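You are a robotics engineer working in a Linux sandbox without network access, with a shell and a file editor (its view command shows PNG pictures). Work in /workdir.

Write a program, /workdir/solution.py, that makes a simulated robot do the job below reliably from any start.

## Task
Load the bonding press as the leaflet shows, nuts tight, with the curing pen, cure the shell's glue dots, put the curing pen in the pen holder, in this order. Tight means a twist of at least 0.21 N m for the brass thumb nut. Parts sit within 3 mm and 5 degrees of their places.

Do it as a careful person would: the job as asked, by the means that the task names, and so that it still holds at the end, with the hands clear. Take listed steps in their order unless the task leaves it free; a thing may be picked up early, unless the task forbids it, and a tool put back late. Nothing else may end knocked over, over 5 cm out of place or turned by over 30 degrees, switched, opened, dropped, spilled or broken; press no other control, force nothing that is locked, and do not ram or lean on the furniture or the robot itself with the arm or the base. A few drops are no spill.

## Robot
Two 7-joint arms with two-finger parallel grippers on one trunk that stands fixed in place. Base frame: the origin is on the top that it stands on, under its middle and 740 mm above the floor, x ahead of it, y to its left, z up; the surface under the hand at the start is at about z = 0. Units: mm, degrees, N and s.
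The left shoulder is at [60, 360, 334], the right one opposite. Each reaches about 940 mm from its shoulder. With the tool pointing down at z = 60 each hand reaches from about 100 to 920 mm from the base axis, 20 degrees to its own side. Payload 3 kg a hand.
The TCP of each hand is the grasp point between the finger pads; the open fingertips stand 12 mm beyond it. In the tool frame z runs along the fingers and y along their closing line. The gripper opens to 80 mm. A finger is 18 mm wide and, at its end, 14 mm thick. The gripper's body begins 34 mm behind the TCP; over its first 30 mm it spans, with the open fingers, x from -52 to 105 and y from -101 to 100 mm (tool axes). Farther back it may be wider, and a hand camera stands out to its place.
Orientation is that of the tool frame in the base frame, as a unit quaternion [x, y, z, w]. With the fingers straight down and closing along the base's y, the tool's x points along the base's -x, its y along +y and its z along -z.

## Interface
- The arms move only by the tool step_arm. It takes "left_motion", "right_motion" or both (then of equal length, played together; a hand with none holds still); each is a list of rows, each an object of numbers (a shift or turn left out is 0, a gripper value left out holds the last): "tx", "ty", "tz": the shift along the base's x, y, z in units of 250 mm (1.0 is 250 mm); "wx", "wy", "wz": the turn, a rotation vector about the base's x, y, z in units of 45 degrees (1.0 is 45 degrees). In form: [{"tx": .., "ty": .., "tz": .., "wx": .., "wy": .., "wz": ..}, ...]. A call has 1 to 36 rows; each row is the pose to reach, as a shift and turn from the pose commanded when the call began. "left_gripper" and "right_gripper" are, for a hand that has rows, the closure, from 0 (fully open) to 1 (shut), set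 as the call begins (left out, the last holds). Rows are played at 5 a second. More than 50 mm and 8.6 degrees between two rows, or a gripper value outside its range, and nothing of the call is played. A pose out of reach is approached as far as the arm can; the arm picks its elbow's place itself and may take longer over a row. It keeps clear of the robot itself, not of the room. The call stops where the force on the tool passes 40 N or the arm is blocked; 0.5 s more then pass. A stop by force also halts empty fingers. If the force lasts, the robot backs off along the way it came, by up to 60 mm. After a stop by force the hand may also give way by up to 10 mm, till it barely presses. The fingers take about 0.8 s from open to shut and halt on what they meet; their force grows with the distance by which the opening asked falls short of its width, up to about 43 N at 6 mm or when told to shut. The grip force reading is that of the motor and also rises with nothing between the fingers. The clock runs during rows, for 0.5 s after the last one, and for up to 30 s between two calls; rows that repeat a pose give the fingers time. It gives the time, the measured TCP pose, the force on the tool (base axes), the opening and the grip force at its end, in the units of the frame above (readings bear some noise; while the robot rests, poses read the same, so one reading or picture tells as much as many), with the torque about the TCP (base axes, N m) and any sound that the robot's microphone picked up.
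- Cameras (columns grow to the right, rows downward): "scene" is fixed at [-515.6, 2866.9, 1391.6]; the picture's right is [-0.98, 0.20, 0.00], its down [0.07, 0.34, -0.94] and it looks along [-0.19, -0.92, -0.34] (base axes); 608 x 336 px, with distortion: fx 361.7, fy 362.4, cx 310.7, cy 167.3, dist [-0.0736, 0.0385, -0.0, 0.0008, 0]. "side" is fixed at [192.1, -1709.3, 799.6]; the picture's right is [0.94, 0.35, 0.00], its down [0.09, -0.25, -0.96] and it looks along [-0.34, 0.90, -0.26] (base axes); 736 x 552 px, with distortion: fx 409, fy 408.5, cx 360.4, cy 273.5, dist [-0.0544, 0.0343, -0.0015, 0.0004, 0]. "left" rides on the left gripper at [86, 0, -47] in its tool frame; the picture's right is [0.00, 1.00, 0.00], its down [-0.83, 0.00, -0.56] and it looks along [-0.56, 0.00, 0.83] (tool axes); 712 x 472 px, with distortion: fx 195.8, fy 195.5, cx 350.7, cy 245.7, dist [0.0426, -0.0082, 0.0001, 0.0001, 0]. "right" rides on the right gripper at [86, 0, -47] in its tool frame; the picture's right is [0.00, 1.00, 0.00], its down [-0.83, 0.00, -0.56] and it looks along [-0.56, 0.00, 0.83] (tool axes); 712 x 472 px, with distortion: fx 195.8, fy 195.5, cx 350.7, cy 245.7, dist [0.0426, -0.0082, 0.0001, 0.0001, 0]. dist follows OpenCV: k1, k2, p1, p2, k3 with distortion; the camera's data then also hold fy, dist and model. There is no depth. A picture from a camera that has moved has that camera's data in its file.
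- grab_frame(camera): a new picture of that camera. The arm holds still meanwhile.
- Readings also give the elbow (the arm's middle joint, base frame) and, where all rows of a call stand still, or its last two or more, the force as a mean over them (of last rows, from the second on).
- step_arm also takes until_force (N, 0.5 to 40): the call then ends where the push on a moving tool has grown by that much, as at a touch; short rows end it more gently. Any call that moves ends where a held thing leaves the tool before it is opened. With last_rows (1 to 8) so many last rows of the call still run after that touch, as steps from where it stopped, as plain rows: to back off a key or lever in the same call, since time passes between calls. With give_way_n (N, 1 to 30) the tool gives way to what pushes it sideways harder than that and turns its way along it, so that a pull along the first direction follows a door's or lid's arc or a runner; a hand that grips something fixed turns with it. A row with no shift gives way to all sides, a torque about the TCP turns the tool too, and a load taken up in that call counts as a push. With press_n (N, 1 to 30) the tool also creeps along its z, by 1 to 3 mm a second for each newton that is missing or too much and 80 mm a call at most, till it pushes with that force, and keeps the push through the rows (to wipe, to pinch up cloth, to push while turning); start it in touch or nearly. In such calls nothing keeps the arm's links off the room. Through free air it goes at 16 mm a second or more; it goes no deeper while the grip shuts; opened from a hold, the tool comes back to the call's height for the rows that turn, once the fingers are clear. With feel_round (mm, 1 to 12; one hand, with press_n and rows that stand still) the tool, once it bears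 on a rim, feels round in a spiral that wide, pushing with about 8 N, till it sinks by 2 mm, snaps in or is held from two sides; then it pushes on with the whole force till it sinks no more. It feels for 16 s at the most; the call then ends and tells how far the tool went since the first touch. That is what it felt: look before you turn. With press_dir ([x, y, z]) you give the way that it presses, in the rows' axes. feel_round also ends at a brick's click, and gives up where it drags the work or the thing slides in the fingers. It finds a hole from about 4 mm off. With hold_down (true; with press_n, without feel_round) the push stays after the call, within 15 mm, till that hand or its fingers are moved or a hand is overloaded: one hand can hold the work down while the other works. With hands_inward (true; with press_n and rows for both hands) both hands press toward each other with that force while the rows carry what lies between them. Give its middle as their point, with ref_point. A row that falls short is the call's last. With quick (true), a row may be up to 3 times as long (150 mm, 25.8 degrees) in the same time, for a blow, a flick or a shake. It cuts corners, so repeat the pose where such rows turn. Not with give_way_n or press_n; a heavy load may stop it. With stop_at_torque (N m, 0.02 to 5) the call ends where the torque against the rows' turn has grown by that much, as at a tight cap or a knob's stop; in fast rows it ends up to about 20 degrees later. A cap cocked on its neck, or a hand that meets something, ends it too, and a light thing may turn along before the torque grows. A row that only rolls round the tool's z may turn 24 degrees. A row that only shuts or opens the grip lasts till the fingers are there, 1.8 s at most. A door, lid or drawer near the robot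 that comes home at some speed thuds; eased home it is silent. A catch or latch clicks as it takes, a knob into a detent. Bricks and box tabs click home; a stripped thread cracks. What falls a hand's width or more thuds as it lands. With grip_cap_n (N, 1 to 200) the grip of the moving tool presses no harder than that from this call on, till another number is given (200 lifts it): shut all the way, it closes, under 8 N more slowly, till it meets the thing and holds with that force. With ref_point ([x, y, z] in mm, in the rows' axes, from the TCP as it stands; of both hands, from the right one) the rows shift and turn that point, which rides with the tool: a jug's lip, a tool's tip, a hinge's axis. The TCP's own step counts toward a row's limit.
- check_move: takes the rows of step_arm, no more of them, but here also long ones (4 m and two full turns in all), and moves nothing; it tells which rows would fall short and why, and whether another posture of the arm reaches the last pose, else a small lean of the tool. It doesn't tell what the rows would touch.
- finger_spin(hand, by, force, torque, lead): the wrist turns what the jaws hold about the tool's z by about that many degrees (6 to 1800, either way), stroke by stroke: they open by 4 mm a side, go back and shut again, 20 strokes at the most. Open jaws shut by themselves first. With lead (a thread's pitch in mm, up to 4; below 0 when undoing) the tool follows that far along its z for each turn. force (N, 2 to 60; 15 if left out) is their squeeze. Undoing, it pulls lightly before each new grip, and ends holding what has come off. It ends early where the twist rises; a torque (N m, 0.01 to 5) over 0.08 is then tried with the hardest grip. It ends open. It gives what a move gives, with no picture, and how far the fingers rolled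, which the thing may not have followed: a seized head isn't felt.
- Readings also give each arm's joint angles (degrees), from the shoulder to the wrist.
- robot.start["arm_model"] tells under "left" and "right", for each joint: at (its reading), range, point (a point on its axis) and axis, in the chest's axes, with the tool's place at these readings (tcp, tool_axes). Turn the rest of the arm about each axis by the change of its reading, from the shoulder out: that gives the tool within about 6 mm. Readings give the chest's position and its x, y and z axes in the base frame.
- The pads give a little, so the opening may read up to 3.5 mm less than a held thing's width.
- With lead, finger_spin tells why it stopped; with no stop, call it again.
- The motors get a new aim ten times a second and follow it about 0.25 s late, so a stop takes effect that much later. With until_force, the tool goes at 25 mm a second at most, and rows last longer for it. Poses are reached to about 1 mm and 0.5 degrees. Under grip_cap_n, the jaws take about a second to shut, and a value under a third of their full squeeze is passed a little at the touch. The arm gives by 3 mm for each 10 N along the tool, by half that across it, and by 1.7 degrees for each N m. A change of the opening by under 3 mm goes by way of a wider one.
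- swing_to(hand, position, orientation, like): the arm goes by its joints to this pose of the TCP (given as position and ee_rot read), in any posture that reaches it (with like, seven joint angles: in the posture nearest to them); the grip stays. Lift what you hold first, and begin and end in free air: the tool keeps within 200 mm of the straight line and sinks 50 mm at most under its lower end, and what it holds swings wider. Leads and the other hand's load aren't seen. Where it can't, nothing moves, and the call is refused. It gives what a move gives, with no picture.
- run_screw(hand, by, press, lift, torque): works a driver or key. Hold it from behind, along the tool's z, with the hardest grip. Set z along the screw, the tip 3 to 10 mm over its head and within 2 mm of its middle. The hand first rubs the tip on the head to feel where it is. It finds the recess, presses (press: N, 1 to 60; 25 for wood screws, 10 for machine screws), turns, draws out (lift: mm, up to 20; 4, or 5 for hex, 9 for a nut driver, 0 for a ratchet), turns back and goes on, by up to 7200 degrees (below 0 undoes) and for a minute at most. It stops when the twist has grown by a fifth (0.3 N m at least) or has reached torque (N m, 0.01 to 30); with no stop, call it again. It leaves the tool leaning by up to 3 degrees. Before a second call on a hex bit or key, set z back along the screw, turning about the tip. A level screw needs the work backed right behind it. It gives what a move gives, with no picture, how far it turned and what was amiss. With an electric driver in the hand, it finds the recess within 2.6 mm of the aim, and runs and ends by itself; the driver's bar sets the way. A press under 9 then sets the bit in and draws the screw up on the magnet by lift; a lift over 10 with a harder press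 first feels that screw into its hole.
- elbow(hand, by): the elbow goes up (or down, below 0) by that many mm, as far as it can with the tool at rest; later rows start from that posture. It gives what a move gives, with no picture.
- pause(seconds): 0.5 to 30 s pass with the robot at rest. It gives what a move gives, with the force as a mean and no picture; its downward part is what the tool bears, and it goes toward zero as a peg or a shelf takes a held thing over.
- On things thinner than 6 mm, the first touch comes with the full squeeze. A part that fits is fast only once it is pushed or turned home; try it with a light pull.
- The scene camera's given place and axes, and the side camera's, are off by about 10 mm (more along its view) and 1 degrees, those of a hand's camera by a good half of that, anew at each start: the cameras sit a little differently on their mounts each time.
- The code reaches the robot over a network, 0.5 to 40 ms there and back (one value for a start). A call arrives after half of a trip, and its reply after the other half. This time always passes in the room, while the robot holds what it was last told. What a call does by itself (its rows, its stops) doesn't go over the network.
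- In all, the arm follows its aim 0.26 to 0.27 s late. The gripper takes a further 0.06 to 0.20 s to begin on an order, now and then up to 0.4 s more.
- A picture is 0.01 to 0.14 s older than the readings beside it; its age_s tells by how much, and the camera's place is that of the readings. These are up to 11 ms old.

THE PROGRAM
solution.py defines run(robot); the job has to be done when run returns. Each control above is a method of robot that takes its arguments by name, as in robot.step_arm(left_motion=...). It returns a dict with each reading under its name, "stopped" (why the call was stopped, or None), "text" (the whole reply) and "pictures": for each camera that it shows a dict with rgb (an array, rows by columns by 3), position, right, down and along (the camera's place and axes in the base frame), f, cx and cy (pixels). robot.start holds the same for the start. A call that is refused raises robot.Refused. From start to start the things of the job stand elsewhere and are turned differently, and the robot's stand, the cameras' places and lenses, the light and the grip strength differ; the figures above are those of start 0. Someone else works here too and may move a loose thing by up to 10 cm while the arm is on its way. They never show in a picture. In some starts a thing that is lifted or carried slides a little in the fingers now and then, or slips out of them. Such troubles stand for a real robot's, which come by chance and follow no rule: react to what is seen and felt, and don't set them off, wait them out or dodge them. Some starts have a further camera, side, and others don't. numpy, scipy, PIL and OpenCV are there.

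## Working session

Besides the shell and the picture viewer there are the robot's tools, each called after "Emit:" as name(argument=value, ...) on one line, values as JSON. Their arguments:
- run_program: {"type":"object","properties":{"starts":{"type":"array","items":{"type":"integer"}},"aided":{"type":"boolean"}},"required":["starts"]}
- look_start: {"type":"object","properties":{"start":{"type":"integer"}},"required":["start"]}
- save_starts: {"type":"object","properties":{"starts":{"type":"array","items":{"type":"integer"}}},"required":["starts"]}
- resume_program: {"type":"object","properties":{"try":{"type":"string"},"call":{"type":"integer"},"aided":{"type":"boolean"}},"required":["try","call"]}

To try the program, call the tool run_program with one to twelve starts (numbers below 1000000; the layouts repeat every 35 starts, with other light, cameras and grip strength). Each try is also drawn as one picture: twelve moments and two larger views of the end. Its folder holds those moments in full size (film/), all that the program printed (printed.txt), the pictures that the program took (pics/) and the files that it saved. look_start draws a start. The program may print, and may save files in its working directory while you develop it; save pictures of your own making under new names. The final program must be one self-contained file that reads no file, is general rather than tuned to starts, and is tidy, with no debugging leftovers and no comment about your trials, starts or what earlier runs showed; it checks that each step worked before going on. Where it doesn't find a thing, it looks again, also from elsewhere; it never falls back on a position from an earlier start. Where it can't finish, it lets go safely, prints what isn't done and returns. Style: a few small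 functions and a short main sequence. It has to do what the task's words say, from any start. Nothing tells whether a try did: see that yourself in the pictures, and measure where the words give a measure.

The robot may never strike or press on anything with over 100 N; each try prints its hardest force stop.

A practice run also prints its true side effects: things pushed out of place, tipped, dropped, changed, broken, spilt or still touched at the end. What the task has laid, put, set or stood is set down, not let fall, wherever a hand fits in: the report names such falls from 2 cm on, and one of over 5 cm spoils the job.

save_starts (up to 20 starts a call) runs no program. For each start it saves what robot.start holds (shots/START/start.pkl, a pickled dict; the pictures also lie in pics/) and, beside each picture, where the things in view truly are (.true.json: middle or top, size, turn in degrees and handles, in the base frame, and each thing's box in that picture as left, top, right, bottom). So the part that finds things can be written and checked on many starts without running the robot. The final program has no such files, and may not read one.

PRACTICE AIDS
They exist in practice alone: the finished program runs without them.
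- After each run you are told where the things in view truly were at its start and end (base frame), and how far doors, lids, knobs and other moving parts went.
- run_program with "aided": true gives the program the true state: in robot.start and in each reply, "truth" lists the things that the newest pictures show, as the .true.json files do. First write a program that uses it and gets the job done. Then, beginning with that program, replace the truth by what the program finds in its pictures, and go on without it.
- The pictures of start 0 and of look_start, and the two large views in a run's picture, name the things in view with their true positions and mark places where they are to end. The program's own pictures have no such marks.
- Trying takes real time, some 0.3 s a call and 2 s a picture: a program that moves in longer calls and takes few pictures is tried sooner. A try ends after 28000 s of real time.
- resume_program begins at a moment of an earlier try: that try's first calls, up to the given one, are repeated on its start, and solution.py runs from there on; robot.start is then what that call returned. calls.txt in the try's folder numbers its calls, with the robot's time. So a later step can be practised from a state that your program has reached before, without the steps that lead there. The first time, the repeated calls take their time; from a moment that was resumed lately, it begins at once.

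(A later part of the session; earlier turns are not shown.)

```bash
cd /workdir && ls && wc -l src/*.py && cat src/p1_core.py src/p2_vision.py
```

```text
V0.pkl
base.py
cal.pkl
cam.py
corr_r0.npy
dev.py
h_collect.py
h_log.py
h_t.py
lib.py
mk.py
mont.py
old
pics
runs
shots
solution.py
src
start0
tab.py
v
  241 src/p1_core.py
  216 src/p2_vision.py
  156 src/p3_things.py
  175 src/p4_plan.py
  276 src/p5_work.py
  107 src/p6_job.py
 1171 total
"""Loads the bonding press, tightens its nuts, cures the glue dots and puts the curing pen back.

Lengths are in mm and angles in degrees, in the base frame unless a name says otherwise.
"""
from collections import Counter, namedtuple
from dataclasses import dataclass, replace
from functools import lru_cache
from itertools import product

import cv2
import numpy as np
from scipy.ndimage import map_coordinates
from scipy.optimize import least_squares
from scipy.spatial.transform import Rotation as Rot

UP = np.array([0., 0., 1.])
CAMERA = np.array([86., 0., -47.])  # a hand camera's place in its tool frame
HIGH = 315.  # a fingertip height that clears everything on the bench

# Where the hands take pictures of the bench: bearing and distance from the arm's base, and lean.
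STATIONS = (45, 330, 20), (18, 480, 15), (0, 330, 20), (-14, 480, 15), (-45, 520, 15), (-40, 330, 20), (-80, 300, 20)
OTHER_STATIONS = (60, 300, 25), (30, 400, 10), (5, 500, 5), (-20, 270, 30), (-30, 470, 5), (-60, 400, 15), (-70, 260, 30)


class Trouble(Exception):
    """A step that did not work, and may be tried again."""


class GiveUp(Exception):
    """The job can't be finished."""


# ---------------------------------------------------------------- geometry

def wrap(angle, period=360.):
    return (angle + period / 2) % period - period / 2


def turn(yaw):
    return Rot.from_euler('z', yaw, degrees=True)


def heading(yaw):
    return np.array([np.cos(np.radians(yaw)), np.sin(np.radians(yaw)), 0.])


def bearing(vector):
    return np.degrees(np.arctan2(vector[1], vector[0]))


def gap(a, b):
    """Distance between two points, seen from above."""
    return float(np.hypot(a[0] - b[0], a[1] - b[1]))


def at_height(p, z):
    return np.array([p[0], p[1], z], float)


class Pose(namedtuple('Pose', 'p yaw lean')):
    """A hand's pose with level jaws. At yaw 0 its camera is on the robot's side; lean raises the camera."""

    @property
    def rot(self):
        return Rot.from_euler('yz', [180 + self.lean, self.yaw], degrees=True)

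    def shifted(self, by):
        return self._replace(p=self.p + by)

    def at_height(self, z):
        return self._replace(p=at_height(self.p, z))


# ---------------------------------------------------------------- the hands

class Hand:
    """One arm with its gripper and camera."""

    def __init__(self, robot, name):
        self.robot, self.name = robot, name
        self.side = 1 if name == 'left' else -1
        self.base = at_height(robot.start['arm_model'][name]['point'][0], robot.start['chest position'][2])
        self.mount = np.zeros(6)  # how the camera sits off its given place, in its own axes
        self.white = None  # the bench's colour in this camera
        self.load = None  # the surface of what it carries, in the tool frame
        self.parked = False
        self.read(robot.start)

    def read(self, reply):
        self.reply = reply
        self.p = np.array(reply[self.name + '_position'], float)
        self.rot = Rot.from_quat(reply[self.name + '_ee_rot'])
        self.width = reply[self.name + '_grip_width']
        self.stopped = reply['stopped']
        yaw = bearing(self.rot.apply([0, 1, 0])) - 90
        finger = self.rot.apply(UP)
        self.pose = Pose(self.p, yaw, np.degrees(np.arctan2(-finger @ heading(yaw), -finger[2])))

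    def polar(self, pose):
        """Bearing, distance, height, wrist roll and lean of a pose, about this arm's own base."""
        azimuth = bearing(pose.p - self.base)
        return np.array([azimuth, gap(pose.p, self.base), pose.p[2],
                         wrap(pose.yaw - azimuth + 45 * self.side), pose.lean])

    def unpolar(self, azimuth, radius, z, roll, lean):
        return Pose(at_height(self.base + radius * heading(azimuth), z), azimuth + roll - 45 * self.side, lean)

    def slack(self, pose):
        """How far the arm stays from being folded up, stretched or out of wrist roll; below 0 it can't."""
        finger = pose.rot.apply(UP)
        wrist = pose.p - 207 * finger - self.base
        outward = at_height(wrist, 0) - (at_height(wrist, 0) @ finger) * finger
        span = np.linalg.norm(wrist - 88 * outward / np.linalg.norm(outward))
        return min(span - 228, 700 - span, np.hypot(*wrist[:2]) - 200, 2 * (150 - abs(self.polar(pose)[3])))

    def arc(self, start, end):
        """Poses along an arc about the arm's base, pushed outward where the arm would fold up."""
        a, b = self.polar(start), self.polar(end)
        length = np.hypot(np.radians(b[0] - a[0]) * max(a[1], b[1]), np.linalg.norm((b - a)[1:3]))
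        count = int(max(length / 40, np.hypot(abs(b[0] - a[0] + b[3] - a[3]), b[4] - a[4]) / 7.5)) + 1
        poses = []
        for k in range(1, count):
            step = a + (b - a) * k / count
            while step[1] < 400 and abs(step[3]) < 150 and self.slack(self.unpolar(*step)) < 0:
                step[1] += 5
            poses.append(self.unpolar(*step))
        return poses + [end]

    def rows(self, poses):
        keys = 'tx', 'ty', 'tz', 'wx', 'wy', 'wz'
        return [dict(zip(keys, map(float, [*(pose.p - self.p) / 250,
                                           *(pose.rot * self.rot.inv()).as_rotvec(degrees=True) / 45])))
                for pose in poses]

    def step(self, rows, opening=None, **options):
        if opening is not None:
            options[self.name + '_gripper'] = float(np.clip(1 - opening / 80, 0, 1))
        self.read(self.robot.step_arm(**{self.name + '_motion': rows}, **options))

    def follow(self, poses, speed=42, rest=0, opening=None, **options):
        """Moves through the poses, by at most `speed` mm a row; False where something stopped it."""
        path, last = [], self.pose
        for pose in poses:
            yaw, lean = wrap(pose.yaw - last.yaw), pose.lean - last.lean
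            count = int(max(np.linalg.norm(pose.p - last.p) / speed, np.hypot(yaw, lean) / 7.8)) + 1
            path += [Pose(last.p + (pose.p - last.p) * k, last.yaw + yaw * k, last.lean + lean * k)
                     for k in np.arange(1, count + 1) / count]
            last = pose
        path += [last] * rest
        while path:
            count = min(len(path), 36)
            while sum(abs(wrap(b.yaw - a.yaw)) for a, b in zip(path, path[1:count])) > 150:
                count -= 1
            self.step(self.rows(path[:count]), opening, **options)
            if self.stopped:
                return False
            path = path[count:]
            if path and np.linalg.norm(path[0].p - self.p) > 48:
                return self.follow(path, speed, 0, opening, **options)
        return True

    def error(self, pose):
        return max(np.linalg.norm(pose.p - self.p), 2 * np.degrees((pose.rot * self.rot.inv()).magnitude()))

    def settle(self, pose, within=.5):
        """Corrects the small error that a move leaves."""
        for _ in range(4):
            if self.error(pose) < within or not self.follow([pose], speed=15, rest=1):
                break
        return self.error(pose) < within + 1.5

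    def set_opening(self, opening, **options):
        self.step([{}] * (2 + int(abs(opening - self.width) / 25)), opening, **options)

    def look(self):
        return View(self.robot.grab_frame(camera=self.name)['pictures'][self.name], self)


class View:
    """A hand camera's picture, with the way between its pixels and the room."""

    def __init__(self, picture, hand):
        self.picture, self.hand = picture, hand
        self.rgb = picture['rgb'].astype(np.float32)
        self.given = np.array([picture['right'], picture['down'], picture['along']]).T
        self.tool, self.opening = hand.pose, hand.width
        self.lens = hand.p + hand.rot.apply(CAMERA)
        self.maps = {}

    @property
    def eye(self):
        return self.lens + self.given @ self.hand.mount[:3]

    @property
    def axes(self):
        return self.given @ cv2.Rodrigues(np.radians(self.hand.mount[3:]))[0]

    def distort(self, x, y):
        k1, k2, p1, p2 = self.picture.get('dist', [0] * 4)[:4]
        r = x * x + y * y
        gain = 1 + (k1 + k2 * r) * r
        return x * gain + 2 * p1 * x * y + p2 * (r + 2 * x * x), y * gain + 2 * p2 * x * y + p1 * (r + 2 * y * y)

    def pixels(self, points):
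        c = (np.asarray(points, float) - self.eye) @ self.axes
        depth = np.maximum(c[..., 2], np.maximum(np.hypot(c[..., 0], c[..., 1]) / 2.4, 1e-6))
        x, y = self.distort(c[..., 0] / depth, c[..., 1] / depth)
        p = self.picture
        return np.stack([p['cx'] + p['f'] * x, p['cy'] + p.get('fy', p['f']) * y], -1)

    def rays(self, pixels):
        p, pixels = self.picture, np.asarray(pixels, float)
        x, y = u, v = (pixels[..., 0] - p['cx']) / p['f'], (pixels[..., 1] - p['cy']) / p.get('fy', p['f'])
        for _ in range(8):
            a, b = self.distort(x, y)
            x, y = x + u - a, y + v - b
        return np.stack([x, y, np.ones_like(x)], -1) @ self.axes.T

    def on_plane(self, pixels, z):
        rays = self.rays(pixels)
        return self.eye + rays * ((z - self.eye[2]) / np.minimum(rays[..., 2], -1e-3))[..., None]

    def holds(self, pixels):
        """Where the pixels lie off the picture's rim and clear of the hand's own fingers."""
        u, v = np.moveaxis(pixels, -1, 0)
        height, width = self.rgb.shape[:2]
        between = abs(u - self.picture['cx']) < self.opening * .9
        return (u > 2) & (u < width - 3) & (v > 2) & (v < np.where(between, .9, .64) * height)

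    def sees(self, points):
        return self.holds(self.pixels(points))

    def remoteness(self, points):
        """Low for what the camera sees from near and from above."""
        return np.sqrt((points - self.eye) ** 2 @ [2.2, 2.2, 1])

    def sample(self, image, points):
        pixels = self.pixels(points).astype(np.float32)
        if pixels.ndim == 3:
            return cv2.remap(image, pixels, None, cv2.INTER_LINEAR, borderMode=cv2.BORDER_REPLICATE)
        return map_coordinates(image, pixels.T[::-1], order=1, mode='nearest')
# ---------------------------------------------------------------- seeing

# A colour's range of hue and its usual strength, against the bench taken as white.
COLOURS = {'amber': (0, 35, .4), 'brass': (30, 60, .4), 'green': (62, 115, .4), 'teal': (115, 225, .1),
           'blue': (200, 240, .25), 'purple': (238, 290, .25)}


def channel(view, name):
    """How strongly each pixel shows a colour, about 1 for the real thing; 'light' and 'dark' give brightness."""
    if name not in view.maps:
        rgb = view.rgb / view.hand.white.astype(np.float32)
        if name in COLOURS:
            low, high, usual = COLOURS[name]
            rgb = cv2.GaussianBlur(rgb, (0, 0), .6)
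            off = abs(wrap(cv2.cvtColor(rgb, cv2.COLOR_RGB2HSV)[..., 0] - (low + high) / 2))
            strength = np.maximum(rgb @ np.float32([-.69, 1, -.31]), 0) if name == 'teal' else np.ptp(rgb, axis=2)
            view.maps[name] = strength / usual * np.clip(((high - low) / 2 - off) / 8 + .5, 0, 1)
        else:
            view.maps[name] = (rgb.mean(2) - 1) * {'light': 2, 'dark': -2}[name]
    return view.maps[name]


def bench_colour(views):
    points = Chart((330, 0), (250, 600), 15).points(0)
    return np.median(np.concatenate([view.sample(view.rgb, points)[view.sees(points)] for view in views]), 0)


# A model's edge: the channel is higher inside than outside. It shows where `facing` holds the cosine
# between its normal and the way to the camera.
Edge = namedtuple('Edge', 'points normals channel facing')
ALL, FAR, NEAR, SIDE = (-2, 2), (-2, 0), (0, 2), (-.14, .14)


def circles(places, radius, z, colour, facing=ALL, sign=1):
    normals = np.array([heading(a) for a in np.arange(0, 360, 7.5 if facing == SIDE else 15 if radius > 6.5 else 22.5)])
    points = np.concatenate([at_height(place, z) + radius * normals for place in places])
    return Edge(points, sign * np.tile(normals, (len(places), 1)), colour, facing)


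def rectangle(length, width, z, colour, facing=ALL):
    points, normals = [], []
    for normal, along, out, span in [(s * np.eye(3)[k], np.eye(3)[1 - k], (length, width)[k], (width, length)[k])
                                     for k in (0, 1) for s in (1, -1)]:
        for shift in np.linspace(3 - span / 2, span / 2 - 3, int(span / 5) + 2):
            points.append(normal * out / 2 + along * shift + UP * z)
            normals.append(normal)
    return Edge(np.array(points), np.array(normals), colour, facing)


def corners(x, y):
    return [(a * x, b * y) for a, b in ((1, 1), (1, -1), (-1, -1), (-1, 1))]


MIDDLE = [(0, 0)]
SHIFT = np.eye(6)[:2]
SLIDE = np.eye(6)[[0, 1, 5]]


def showing(view, edges, p, rot):
    """The parts of the edges that a view can show."""
    shown = []
    for edge in edges:
        points = p + rot.apply(edge.points)
        toward = rot.inv().apply(view.eye - points)[:, :2]
        cosine = (toward * edge.normals[:, :2]).sum(1) / (np.linalg.norm(toward, axis=1) + 1e-6)
        keep = (cosine >= edge.facing[0]) & (cosine < edge.facing[1]) & view.sees(points)
        if keep.sum() > 1:
            shown.append(edge._replace(points=edge.points[keep], normals=edge.normals[keep]))
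    return shown


def contrast(view, edges, places, turns, reach):
    """For each trial pose, the mean step of the picture across the edges."""
    steps = []
    for edge in edges:
        probes = np.concatenate([edge.points - reach * edge.normals, edge.points + reach * edge.normals])
        values = view.sample(channel(view, edge.channel), places[:, None] + probes @ turns.transpose(0, 2, 1))
        inside, outside = np.split(values, 2, axis=1)
        steps.append(np.tanh(inside - outside))
    return np.concatenate(steps, 1).mean(1)


def fit(edges, p, rot, views, moves=SLIDE, step=2.):
    """Moves a model, only in the ways listed (shift and turn, six numbers each), till its edges lie best
    on those of the pictures. Gives the place, the turn and the contrast."""
    shown = [(view, part) for view in views if (part := showing(view, edges, p, rot))]
    if not shown:
        return p, rot, 0.
    lever = max(np.linalg.norm(edge.points[:, :2], axis=1).max() for edge in edges)
    trials = np.array(list(product([0, 1, -1, 2, -2][:5 if len(moves) < 4 else 3], repeat=len(moves)))) @ moves
    for _ in range(30):
        places = p + step * trials[:, :3]
        turns = Rot.from_rotvec(step / max(lever, 25) * trials[:, 3:]) * rot
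        scores = np.mean([contrast(view, part, places, turns.as_matrix(), max(step, np.linalg.norm(p - view.eye) / 220))
                          for view, part in shown], 0)
        best = scores.argmax()
        p, rot = places[best], turns[best]
        if best == 0 or len(moves) < 4 and abs(trials[best]).max() < 1.5:
            step /= 2
        if step < .1:
            break
    return p, rot, scores[best]


class Chart:
    """A level patch of the room, drawn from the views that look at each of its points most squarely."""

    def __init__(self, centre, half, cell):
        self.cell = cell
        self.x, self.y = (centre[k] + cell * np.arange(-(half[k] // cell), half[k] // cell + 1) for k in (0, 1))
        self.sources = {}

    def points(self, z):
        x, y = np.meshgrid(self.x, self.y, indexing='ij')
        return np.stack([x, y, np.full_like(x, z, float)], -1)

    def draw(self, views, z, name, count=3, treat=lambda layer: layer):
        """The median of a channel over the best views at each point."""
        key = z, *views
        if key not in self.sources:
            points = self.points(z)
            pixels = [view.pixels(points).astype(np.float32) for view in views]
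            costs = np.array([np.where(view.holds(where), view.remoteness(points), np.inf)
                              for view, where in zip(views, pixels)], np.float32)
            order = np.argsort(costs, 0)[:5]
            seen = np.isfinite(np.take_along_axis(costs, order, 0))
            self.sources[key] = pixels, np.where(seen, order, order[:1]), seen[0]
        pixels, order, seen = self.sources[key]
        layers = np.array([treat(cv2.remap(channel(view, name), where, None, cv2.INTER_LINEAR, borderMode=cv2.BORDER_REPLICATE))
                           for view, where in zip(views, pixels)])
        return np.median(np.take_along_axis(layers, order[:count], 0), 0) * seen

    def spots(self, views, z, name, radius):
        """By how much each point outdoes the circle round it, in the direction where that is least."""
        def treat(layer):
            layer = cv2.GaussianBlur(layer, (0, 0), radius / 4.5 / self.cell)
            shifts = [np.round(heading(a)[:2] * radius / self.cell).astype(int) for a in range(0, 180, 30)]
            return layer - np.max([np.roll(layer, s, (0, 1)) + np.roll(layer, -s, (0, 1)) for s in shifts], 0) / 2
        return self.draw(views, z, name, 5, treat)

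    def kernel(self, edge, yaw, reach):
        radius = int((np.linalg.norm(edge.points[:, :2], axis=1).max() + reach) / self.cell) + 2
        kernel = np.zeros((2 * radius + 1,) * 2, np.float32)
        for shift in np.array([-1, -.5, .5, 1]) * reach:
            cells = np.round(turn(yaw).apply(edge.points + shift * edge.normals)[:, :2] / self.cell).astype(int) + radius
            np.add.at(kernel, tuple(cells.T), -np.sign(shift) / 2 / len(cells))
        return cv2.GaussianBlur(kernel, (0, 0), .6)

    def match(self, views, edges, yaws, reach=4.):
        """At each point, how well the worst of the edges matches at the best of the yaws, and that yaw."""
        images = [self.draw(views, float(edge.points[0, 2]), edge.channel) for edge in edges]
        images = [np.minimum(image, 1) if edge.channel in COLOURS else image for image, edge in zip(images, edges)]
        scores = np.array([np.min([cv2.filter2D(image, -1, self.kernel(edge, yaw, reach))
                                   for image, edge in zip(images, edges)], 0) for yaw in yaws])
        return scores.max(0), np.asarray(yaws)[scores.argmax(0)]

    def peaks(self, scores, yaws, count=1, apart=20):
        """The highest scores, each with its place and yaw."""
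        scores, points, found = scores.copy(), self.points(0), []
        for _ in range(count):
            cell = np.unravel_index(scores.argmax(), scores.shape)
            found.append((float(scores[cell]), points[cell], float(yaws[cell])))
            scores[np.linalg.norm(points - points[cell], axis=-1) < apart] = -9
        return found


# ---------------------------------------------------------------- the press and the cameras' mounts

DECK = 64.  # the height of the press's deck
HOLES = corners(36, 36.5)  # in the press's frame, whose x runs from stud to stud
STUDS = [(78, 0), (-78, 0)]
RING = [circles(MIDDLE, 6.25, DECK, 'light'), circles(MIDDLE, 4.25, DECK, 'light', sign=-1)]


def find_press(views):
    """The rough middle and yaw of the press's dark deck."""
    chart = Chart((330, 0), (330, 660), 4)
    (score, p, yaw), = chart.peaks(*chart.match(views, [rectangle(200, 120, DECK, 'dark')], np.arange(0, 180, 6), 16))
    if score < .3:
        raise Trouble('the press is not in sight')
    return p, yaw


def ring_pixels(view, p, yaw):
    """The pixels at which a view shows the bright rings round the four pin holes, by the hole's number."""
    found = {}
    for k, hole in enumerate(HOLES):
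        chart = Chart(p + turn(yaw).apply(at_height(hole, 0)), (27, 27), 1)
        (_, place, _), = chart.peaks(*chart.match([view], RING, [0], 1.5))
        place, _, score = fit(RING, place, turn(0), [view], SHIFT, 1.)
        if score > .3 and view.sees(place + UP * DECK):
            found[k] = view.pixels(place + UP * DECK)
    return found if len(found) > 2 else {}


def calibrate(views, p, yaw):
    """Fits the cameras' mounts and the press's place to the rings, as seen in the views."""
    hands = list({view.hand: 0 for view in views})
    holes = np.array([at_height(hole, DECK) for hole in HOLES])

    def misses(x):
        for k, hand in enumerate(hands):
            hand.mount = x[3 + 6 * k:9 + 6 * k].copy()
        places = at_height(x, 0) + turn(x[2]).apply(holes)
        return np.concatenate([(view.pixels(places[list(rings)]) - list(rings.values())).ravel() for view, rings in seen]
                              + [hand.mount * np.repeat([.02, .2], 3) for hand in hands])

    x = np.concatenate([p[:2], [yaw]] + [hand.mount for hand in hands])
    for _ in range(2):
        seen = [(view, rings) for view in views if (rings := ring_pixels(view, at_height(x, 0), x[2]))]
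        if any(sum(view.hand is hand for view, _ in seen) < 3 for hand in hands):
            raise Trouble("the press's pin holes are not in sight")
        for scale in (4, 1, .3):
            x = least_squares(misses, x, loss='cauchy', f_scale=scale).x
    calibrate.info = np.median(abs(misses(x))), np.mean(abs(misses(x)) > 1), len(seen), len(views)
    return at_height(x, 0), x[2]
```

```bash
cd /workdir && cat src/p3_things.py src/p4_plan.py
```

```text
# ---------------------------------------------------------------- the things on the bench

@dataclass(eq=False)
class Kind:
    """A sort of thing, in its own frame: origin under its middle, x along its length."""
    name: str
    marks: list  # the edges by which it is found
    edges: list  # the edges by which it is measured
    solids: list  # (x, y, length, width, height) blocks; width 0 makes a cylinder
    period: float = 180  # the turn after which it looks the same; 0 where it is round
    sure: float = .3  # the least contrast of the real thing
    entry: float = 5  # how far above its seat it is still free
    drop: float = 30  # from how far above its seat it is lowered


@dataclass(eq=False)
class Thing:
    kind: Kind
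    p: np.ndarray
    rot: Rot
    score: float = 0.
    mark: float = 0.
    placed: bool = False
    checked: bool = False

    @property
    def yaw(self):
        return bearing(self.rot.apply([1, 0, 0]))

    @property
    def tilt(self):
        return np.degrees(np.arccos(np.clip(self.rot.apply(UP)[2], -1, 1)))

    def point(self, local):
        return self.p + self.rot.apply(local)


def block_corners(x, y, length, width, height):
    outline = corners(length / 2, width / 2) if width else [length / 2 * heading(a)[:2] for a in range(0, 360, 30)]
    return np.array([(x + u, y + v, z) for u, v in outline for z in (0, height)])


def slanted(edge, x, up):
    """An edge printed on a sheet that leans back by 27 degrees."""
    lean = Rot.from_euler('x', 63, degrees=True)
    return edge._replace(points=lean.apply(edge.points + [x, up, 0]), normals=lean.apply(edge.normals))


def wedge(width, height):
    return [(0, 40 + z / 2, width, 90, z + 12) for z in np.arange(0, height, 12)]


DOTS = corners(45, 19)
PLATE_TOP = 17.7
SHEET_FOOT = Edge(np.linspace([-205, 0, 0], [205, 0, 0], 60), np.tile([0., -1, 0], (60, 1)), 'light', ALL)

PIN = Kind('locating pin', [circles(MIDDLE, 5, 31, 'light')],
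           [circles(MIDDLE, 4.7, 31, 'light'), circles(MIDDLE, 7, 25, 'dark', FAR)]
           + [circles(MIDDLE, 7, z, 'dark', SIDE) for z in (13, 20)], [(0, 0, 14, 0, 31)], 0, .14, 13, 40)
SHELL = Kind('shell', [circles(DOTS, 4.5, 12, 'amber')], [circles(DOTS, 4.5, 13, 'amber')], [(0, 0, 104, 58, 13)], 180, .47, 24, 45)
DISPLAY = Kind('display', [rectangle(56, 20, 12, 'green')], [rectangle(56, 20, 9, 'green'), rectangle(56, 20, 9, 'light')],
               [(0, 0, 64, 26, 9)], 180, .3, 6, 35)
GLASS = Kind('glass', [rectangle(104, 58, 12, 'teal')], [rectangle(104, 58, 4, 'teal', FAR), rectangle(104, 58, 0, 'teal', NEAR)],
             [(0, 0, 104, 58, 4)], 180, .25, 11, 35)
PLATE = Kind('pressure plate', [circles(DOTS, 10, 18, 'brass'), rectangle(188, 60, 12, 'dark')],
             [circles(DOTS, 9.5, PLATE_TOP, 'brass'), circles(DOTS, 7, PLATE_TOP, 'brass', sign=-1)],
             [(0, 0, 188, 60, 18), (0, 0, 32, 0, 45)], 180, .33, 33, 50)
NUT = Kind('thumb nut', [circles(MIDDLE, 14, 12, 'brass')],
           [circles(MIDDLE, 14, 14, 'brass', FAR), circles(MIDDLE, 4.2, 14, 'brass', NEAR, -1)], [(0, 0, 28, 0, 14)], 0, .4, 8, 35)
PEN = Kind('curing pen', [circles(MIDDLE, 10, 110, 'purple')],
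           [circles(MIDDLE, 8.5, 119.5, 'purple', FAR)] + [circles(MIDDLE, 9, z, 'purple', SIDE) for z in (60, 70, 105, 115)],
           [(0, 0, 18, 0, 122)], 0, .3, 55, 70)
LEAFLET = Kind('leaflet', [SHEET_FOOT, rectangle(116, 40, 40, 'dark')._replace(points=rectangle(116, 40, 40, 'dark').points + [100, 22, 0])],
               [SHEET_FOOT, slanted(rectangle(114, 62, 0, 'dark'), 100, 44)], wedge(440, 265), 360, .15)
CARD = Kind('card', [rectangle(140, 12, 0, 'dark')], [rectangle(140, 12, 3, 'dark')], wedge(210, 125), 360)
PRESS = Kind('press', [], [], [(0, 0, 200, 120, DECK), (56, 0, 9, 22, 85), (-56, 0, 9, 22, 85)]
             + [(x, y, 10, 0, 111) for x, y in STUDS])


HOLDER = Kind('pen holder', [], [], [(0, 0, 80, 80, 10), (0, 0, 38, 0, 55)])
ARM_BASE = Kind('arm base', [], [], [(0, 0, 140, 0, 430), (-60, 0, 186, 196, 25), (-70, 0, 170, 140, 140)])
TRUNK = Kind('trunk', [], [], [(0, 0, 104, 0, 330), (-96, 0, 110, 0, 900)])


def best_views(views, p, count=4):
    return sorted((view for view in views if view.sees(p)), key=lambda view: view.remoteness(p))[:count]


def measure(kind, p, yaw, views):
    """Fits a thing that stands on the bench; the glass may also lie on its rest, at any slope."""
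    views, rot = best_views(views, p), turn(yaw)
    if kind is GLASS:
        fits = [fit(kind.edges, at_height(p, z), rot, views) for z in (0, 7, 14)]
        p, rot, _ = max(fits, key=lambda result: result[2])
        return Thing(kind, *fit(kind.edges, p, rot, views, np.eye(6)))
    p = at_height(p, 6 if kind is PEN else 0)
    return Thing(kind, *fit(kind.edges, p, rot, views, SLIDE if kind.period else SHIFT))


class Bench:
    """Where everything is, and how much room that leaves."""

    def __init__(self, press, hands):
        self.press = press
        self.fixed = [press, Thing(TRUNK, np.zeros(3), turn(0))]
        self.fixed += [Thing(ARM_BASE, at_height(hand.base, 0), turn(0)) for hand in hands]
        self.things = []
        self.grid = Chart(press.p + [70, 0, 0], (560, 1000), 2)
        self.top = Chart(press.p + [70, 0, 0], (396, 670), 2)
        self.low = np.zeros((len(self.grid.x), len(self.grid.y)), np.float32)

    def cells(self, points):
        cells = np.round((points[..., :2] - [self.grid.x[0], self.grid.y[0]]) / self.grid.cell).astype(int)
        return tuple(np.moveaxis(np.clip(cells, 0, np.array(self.low.shape) - 1), -1, 0))

    def on_top(self, p):
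        return self.top.x[0] + 60 < p[0] < self.top.x[-1] - 60 and self.top.y[0] + 60 < p[1] < self.top.y[-1] - 60

    def heights(self, without=()):
        """The height of what stands on each cell of the grid."""
        blocks = [thing.point(block_corners(*solid)) for thing in self.fixed + self.things if thing not in without
                  for solid in thing.kind.solids]
        heights = np.zeros_like(self.low)
        for block in sorted(blocks, key=lambda block: block[:, 2].max()):
            outline = cv2.convexHull(np.int32(np.stack(self.cells(block)[::-1], -1)))
            cv2.fillConvexPoly(heights, outline, float(block[:, 2].max()))
        return np.maximum(heights, self.low)

    def search(self, kind, views, chart, without=(), yaws=None, count=1):
        """The things of a kind that the views show on a chart, outside what is known to be there."""
        if kind is PIN:
            foot = cv2.dilate(chart.spots(views, 0., 'dark', 15), np.ones((3, 3)))
            scores = 2 * np.sqrt(chart.spots(views, 31., 'light', 7.5).clip(0, .4) * foot.clip(0, .3))
            yaws = 0 * scores
        else:
            scores, yaws = chart.match(views, kind.marks, np.arange(0, kind.period or 1, 6) if yaws is None else yaws)
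        scores[self.heights(without)[self.cells(chart.points(0))] > (17 if kind is GLASS else 0)] = -9
        things = [replace(measure(kind, p, yaw, views), mark=score) for score, p, yaw in chart.peaks(scores, yaws, count + 2)]
        found = []
        for thing in sorted(things, key=lambda thing: -thing.mark * max(thing.score, 0)):
            if all(gap(thing.p, other.p) > 13 for other in found):
                found.append(thing)
        self.log = found
        return [thing for thing in found if thing.mark > .22 and thing.score > kind.sure * (.55 if kind is PIN else 1)][:count]

    def take_stock(self, views):
        """Finds the furniture first, so that what is printed on it isn't taken for a part."""
        self.fixed += self.search(LEAFLET, views, self.top, yaws=np.arange(-117, -62, 3))[:1]
        self.fixed += self.search(CARD, views, self.top, yaws=np.arange(-105, -74, 5))[:1]
        pen = self.search(PEN, views, self.top)[0]
        self.fixed.append(Thing(HOLDER, pen.p, turn(0)))
        self.things.append(pen)
        blue = cv2.morphologyEx(np.uint8(self.top.draw(views, 6., 'blue') > .4), cv2.MORPH_CLOSE, np.ones((11, 11))) > 0
        self.low[self.cells(self.top.points(0)[blue])] = 14
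        for kind, count in ((PLATE, 1), (SHELL, 1), (DISPLAY, 1), (NUT, 2), (GLASS, 1), (PIN, 4)):
            self.things += self.search(kind, views, self.top, count=count)
# ---------------------------------------------------------------- finding room for the hand

def block_points(low, high, spacing=6.):
    """Points all over the surface of a block."""
    points = np.array(list(product(*(np.linspace(a, b, int((b - a) / spacing) + 2) for a, b in zip(low, high)))))
    return points[(np.isclose(points, low) | np.isclose(points, high)).any(1)]


@lru_cache
def hand_points(opening):
    """The hand's surface in the tool frame, and how much of a margin each point keeps from what is below it."""
    half = opening / 2
    fingers = [((-9.5, half, -8), (9.5, half + 13.5, 12)), ((-13, half + 6, -24), (13, half + 20, -8)),
               ((-13, half + 12, -35), (13, half + 27, -24))]
    blocks = [block_points(*block, 4.) * [1, side, 1] for block in fingers for side in (1, -1)]
    blocks += [block_points(*block) for block in (((-22, -101, -60), (22, 101, -35)), ((-31, -102, -115), (31, 102, -60)),
                                                  ((-53, -19, -90), (-28, 19, -44)), ((70, -19, -80), (110, 19, -36)),
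                                                  ((30, -8, -95), (70, 8, -60)))]
    points = np.concatenate(blocks + [block_points((-50, -50, -300), (50, 92, -110), 14.)])
    return points, np.clip(-points[:, 2] / 35, 0, 1)


def thing_points(kind):
    return np.concatenate([block_points((x - length / 2, y - (width or length) / 2, 0), (x + length / 2, y + (width or length) / 2, height))
                           for x, y, length, width, height in kind.solids])


class Room:
    """Tells by how many mm a hand, and what it carries, clears everything; -1 where it doesn't."""
    MARGINS = 0, 2, 4, 8, 12

    def __init__(self, bench, without=()):
        self.cells, heights = bench.cells, bench.heights(without)
        self.maps = [cv2.dilate(heights, cv2.getStructuringElement(cv2.MORPH_ELLIPSE, (m + 1, m + 1))) for m in self.MARGINS]

    def __call__(self, pose, opening, load=None):
        points, weights = hand_points(round(opening))
        if load is not None:
            points, weights = np.concatenate([points, load]), np.concatenate([weights, np.ones(len(load))])
        points = pose.p + points @ pose.rot.as_matrix().T
        cells, room = self.cells(points), -1
        for margin, heights in zip(self.MARGINS, self.maps):
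            if (points[:, 2] - weights * margin <= heights[cells]).any():
                break
            room = margin
        return room

    def along(self, start, end, opening, load=None):
        count = int(gap(start.p, end.p) / 12) + 2
        return min(self(end._replace(p=p), opening, load) for p in np.linspace(start.p, end.p, count))


def route(hand, start, end, room, opening, load=None):
    """The lowest clear way from one pose to another: up, round the arm's base, and down."""
    def lifted(pose, z):
        azimuth, radius, _, roll, lean = hand.polar(pose)
        while radius < 400 and (radius < 200 + z / 5 or hand.slack(hand.unpolar(azimuth, radius, z, roll, lean)) < 0 < hand.slack(pose)):
            radius += 10
        return hand.unpolar(azimuth, radius, z, roll, lean) if z > pose.p[2] else pose

    for z in np.arange(max(start.p[2], end.p[2]), 460, 15):
        first, last = lifted(start, z), lifted(end, z)
        path = [first] + hand.arc(first, last)
        if (all(room(pose.shifted(-8 * UP), opening, load) >= 8 for pose in path)
                and all(gap(a.p, b.p) < 1 or room.along(a, b, opening, load) >= 0 for a, b in ((start, first), (last, end)))):
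            return path + [end]
    return None


# ---------------------------------------------------------------- choosing a grip

# A way to hold a thing: the TCP's height over its foot, the width between the pads, the opening to come
# and to leave with, the turns of the hand against the thing (None for any), and the leans in order of merit.
Hold = namedtuple('Hold', 'height width wide narrow turns leans')
ANY_LEAN = 10, 0, 20, -10, 30, 40, 50, 55
HOLDS = {
    PIN: [Hold(24, 14, 30, 24, None, ANY_LEAN), Hold(24, 14, 21, 21, None, ANY_LEAN)],
    SHELL: [Hold(16, 58, 76, 65, (0, 180), (10, 0, 20, 30, -10)), Hold(16, 58, 66, 65, (0, 180), (10, 0, 20, 30, 40, -10))],
    DISPLAY: [Hold(16, 26, 44, 34, (0, 180), (0,)), Hold(16, 26, 33, 34, (0, 180), (0,))],
    GLASS: [Hold(12.8, 58, 76, 65, (0, 180), (0,)), Hold(12.8, 58, 66, 65, (0, 180), (0,))],
    PLATE: [Hold(38, 32, 52, 44, None, (0, 10, 20, 30))],
    NUT: [Hold(16, 28, 46, 38, None, (0,)), Hold(16, 28, 36, 38, None, (0,))],
    PEN: [Hold(111, 18, 40, 30, None, (0, 10, 20, 30, 40))],
}
# Ways that only do for setting a thing down in a better place.
SPARE_HOLDS = {
    DISPLAY: [Hold(16, 26, 36, 34, (0, 180), (10, 20, 30, 40, -10, -20)), Hold(16, 64, 76, 74, (90, -90), (0, 10, 20, 30, 40, -10, -20))],
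    PLATE: [Hold(38, 32, 44, 44, None, (40, 50, 60, -10))],
    NUT: [Hold(16, 28, 38, 38, None, (10, 20, 30, 40, 45, -10, -20))],
}
Grip = namedtuple('Grip', 'hand hold take put goal')


def strain(hand, pose, room):
    """A price for working close to things, or near the ends of the arm's range."""
    return {0: 60, 2: 25, 4: 8, 8: 2}.get(room, 0) + abs(hand.polar(pose)[3]) / 25 + max(0, 25 - hand.slack(pose)) / 2.5


def has_reach(hand, pose):
    return min(hand.slack(pose.shifted(UP * rise)) for rise in (0, 40, 80)) > 0


def takes(hands, thing, holds, room):
    """The ways to take hold of a thing, each with its price."""
    for hand, (rank, hold) in product(hands, enumerate(holds)):
        for (order, lean), swing in product(enumerate(hold.leans), hold.turns or range(0, 360, 15)):
            pose = Pose(thing.point([0, 0, hold.height]), thing.yaw + swing, lean)
            if has_reach(hand, pose) and (margin := room(pose, hold.wide)) >= 0:
                yield strain(hand, pose, margin) + 4 * order + 6 * rank + 5 * hand.parked, hand, hold, pose


def grips(hands, thing, goals, holds, room):
    """The ways to take a thing and set it down as one of the goals, the best first."""
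    prices, options = {}, []
    for (price, hand, hold, take), (number, goal) in product(takes(hands, thing, holds, room), enumerate(goals)):
        start = take.yaw - thing.yaw + goal.yaw if thing.kind.period else 0
        for yaw in start + np.arange(0, 360, thing.kind.period or 30):
            put = Pose(goal.point([0, 0, hold.height]), wrap(yaw), take.lean)
            key = hand, hold, goal, round(put.yaw), put.lean
            if key not in prices:
                margin = room(put, hold.narrow) if has_reach(hand, put) else -1
                prices[key] = strain(hand, put, margin) if margin >= 0 else None
            if prices[key] is not None:
                options.append((price + prices[key] + number, Grip(hand, hold, take, put, goal)))
    return [grip for _, grip in sorted(options, key=lambda option: option[0])]


def slides(bench, hands, thing):
    """The straight ways on which a thing can be slid to where it is easily gripped, the best first."""
    room, outline, options = Room(bench, [thing]), thing.point(thing_points(thing.kind)), []
    downhill = at_height(thing.rot.apply(UP), 0)
    for way in map(heading, range(0, 360, 20)):
        start = least = room.maps[1][bench.cells(outline)].sum()
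        for length in range(10, 220, 10):
            touching = room.maps[1][bench.cells(outline + length * way)].sum()
            if touching > least + start / 10 or not bench.on_top(thing.p + length * way):
                break
            least = min(least, touching)
            moved = Thing(thing.kind, at_height(thing.p + length * way, 0), turn(thing.yaw))
            if (length > 25 and touching == 0 and all(gap(moved.p, hand.base) > 280 for hand in hands)
                    and any(price < 22 for price, *_ in takes(hands, moved, HOLDS[thing.kind][:1], room))):
                options.append((length - 250 * way @ downhill, (length + 10) * way))
                break
    return [shift for _, shift in sorted(options, key=lambda option: option[0])]


def touches(hands, thing, shift, room):
    """The poses in which the fingertips can bear on a thing all the way, as (hand, opening, pose), the best first."""
    (_, _, length, width, top), *_ = thing.kind.solids
    local = thing.rot.inv().apply(shift / np.linalg.norm(shift))
    spots = {PLATE: [(x, 0) for x in (35, -35, 75, -75)], NUT: MIDDLE, SHELL: [(x, 0) for x in (0, 45, -45)],
             DISPLAY: [(x, 0) for x in (0, 22, -22)], GLASS: [(local[0] * 15, local[1] * 10)]}[thing.kind]
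    opening, options = 30 * (thing.kind is GLASS), []
    for hand, (rank, spot), lean, swing in product(hands, enumerate(spots), (0, 15, 30, -15, 45, 55)[:1 if opening else 6],
                                                   (90, -90) if opening else range(0, 360, 20)):
        pose = Pose(thing.point([*spot, 3 if thing.kind is SHELL and not rank else top]), thing.yaw + swing, lean)
        pose = pose.shifted(pose.rot.apply([9 * np.sign(lean), 0, -12]))
        ends = pose.shifted(2 * UP), pose.shifted(2 * UP + shift)
        if all(has_reach(hand, end) for end in ends) and (margin := room.along(*ends, opening)) >= 0:
            options.append((strain(hand, pose, margin) + abs(lean) / 3 + 3 * bool(rank) + 5 * hand.parked, (hand, opening, pose)))
    return [touch for _, touch in sorted(options, key=lambda option: option[0])]


def free_spots(bench, thing, count=4):
    """Clear places on the bench where a thing can be set down and taken up again with ease."""
    clear = cv2.distanceTransform(np.uint8(bench.heights([thing]) == 0), cv2.DIST_L2, 3) * bench.grid.cell
    chart = Chart((400, bench.press.p[1] / 2), (120, 380), 10)
    points = chart.points(0)
    need = max(solid[2] for solid in thing.kind.solids) / 2 + 10
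    clear = clear[bench.cells(points)]
    scores = np.where(clear > min(need, 60), np.minimum(clear, need + 55) - abs(points[..., 1]) / 15, -99)
    spots = [Thing(thing.kind, p, turn(yaw)) for score, p, _ in chart.peaks(scores + 90, scores, count, 70) if score > 0
             for yaw in ((0, 90, 45, 135) if thing.kind.period else (0,))]
    blocked = Room(bench, [thing]).maps[3] > 0
    return [spot for spot in spots if not blocked[bench.cells(spot.point(thing_points(thing.kind)))].any()]
```

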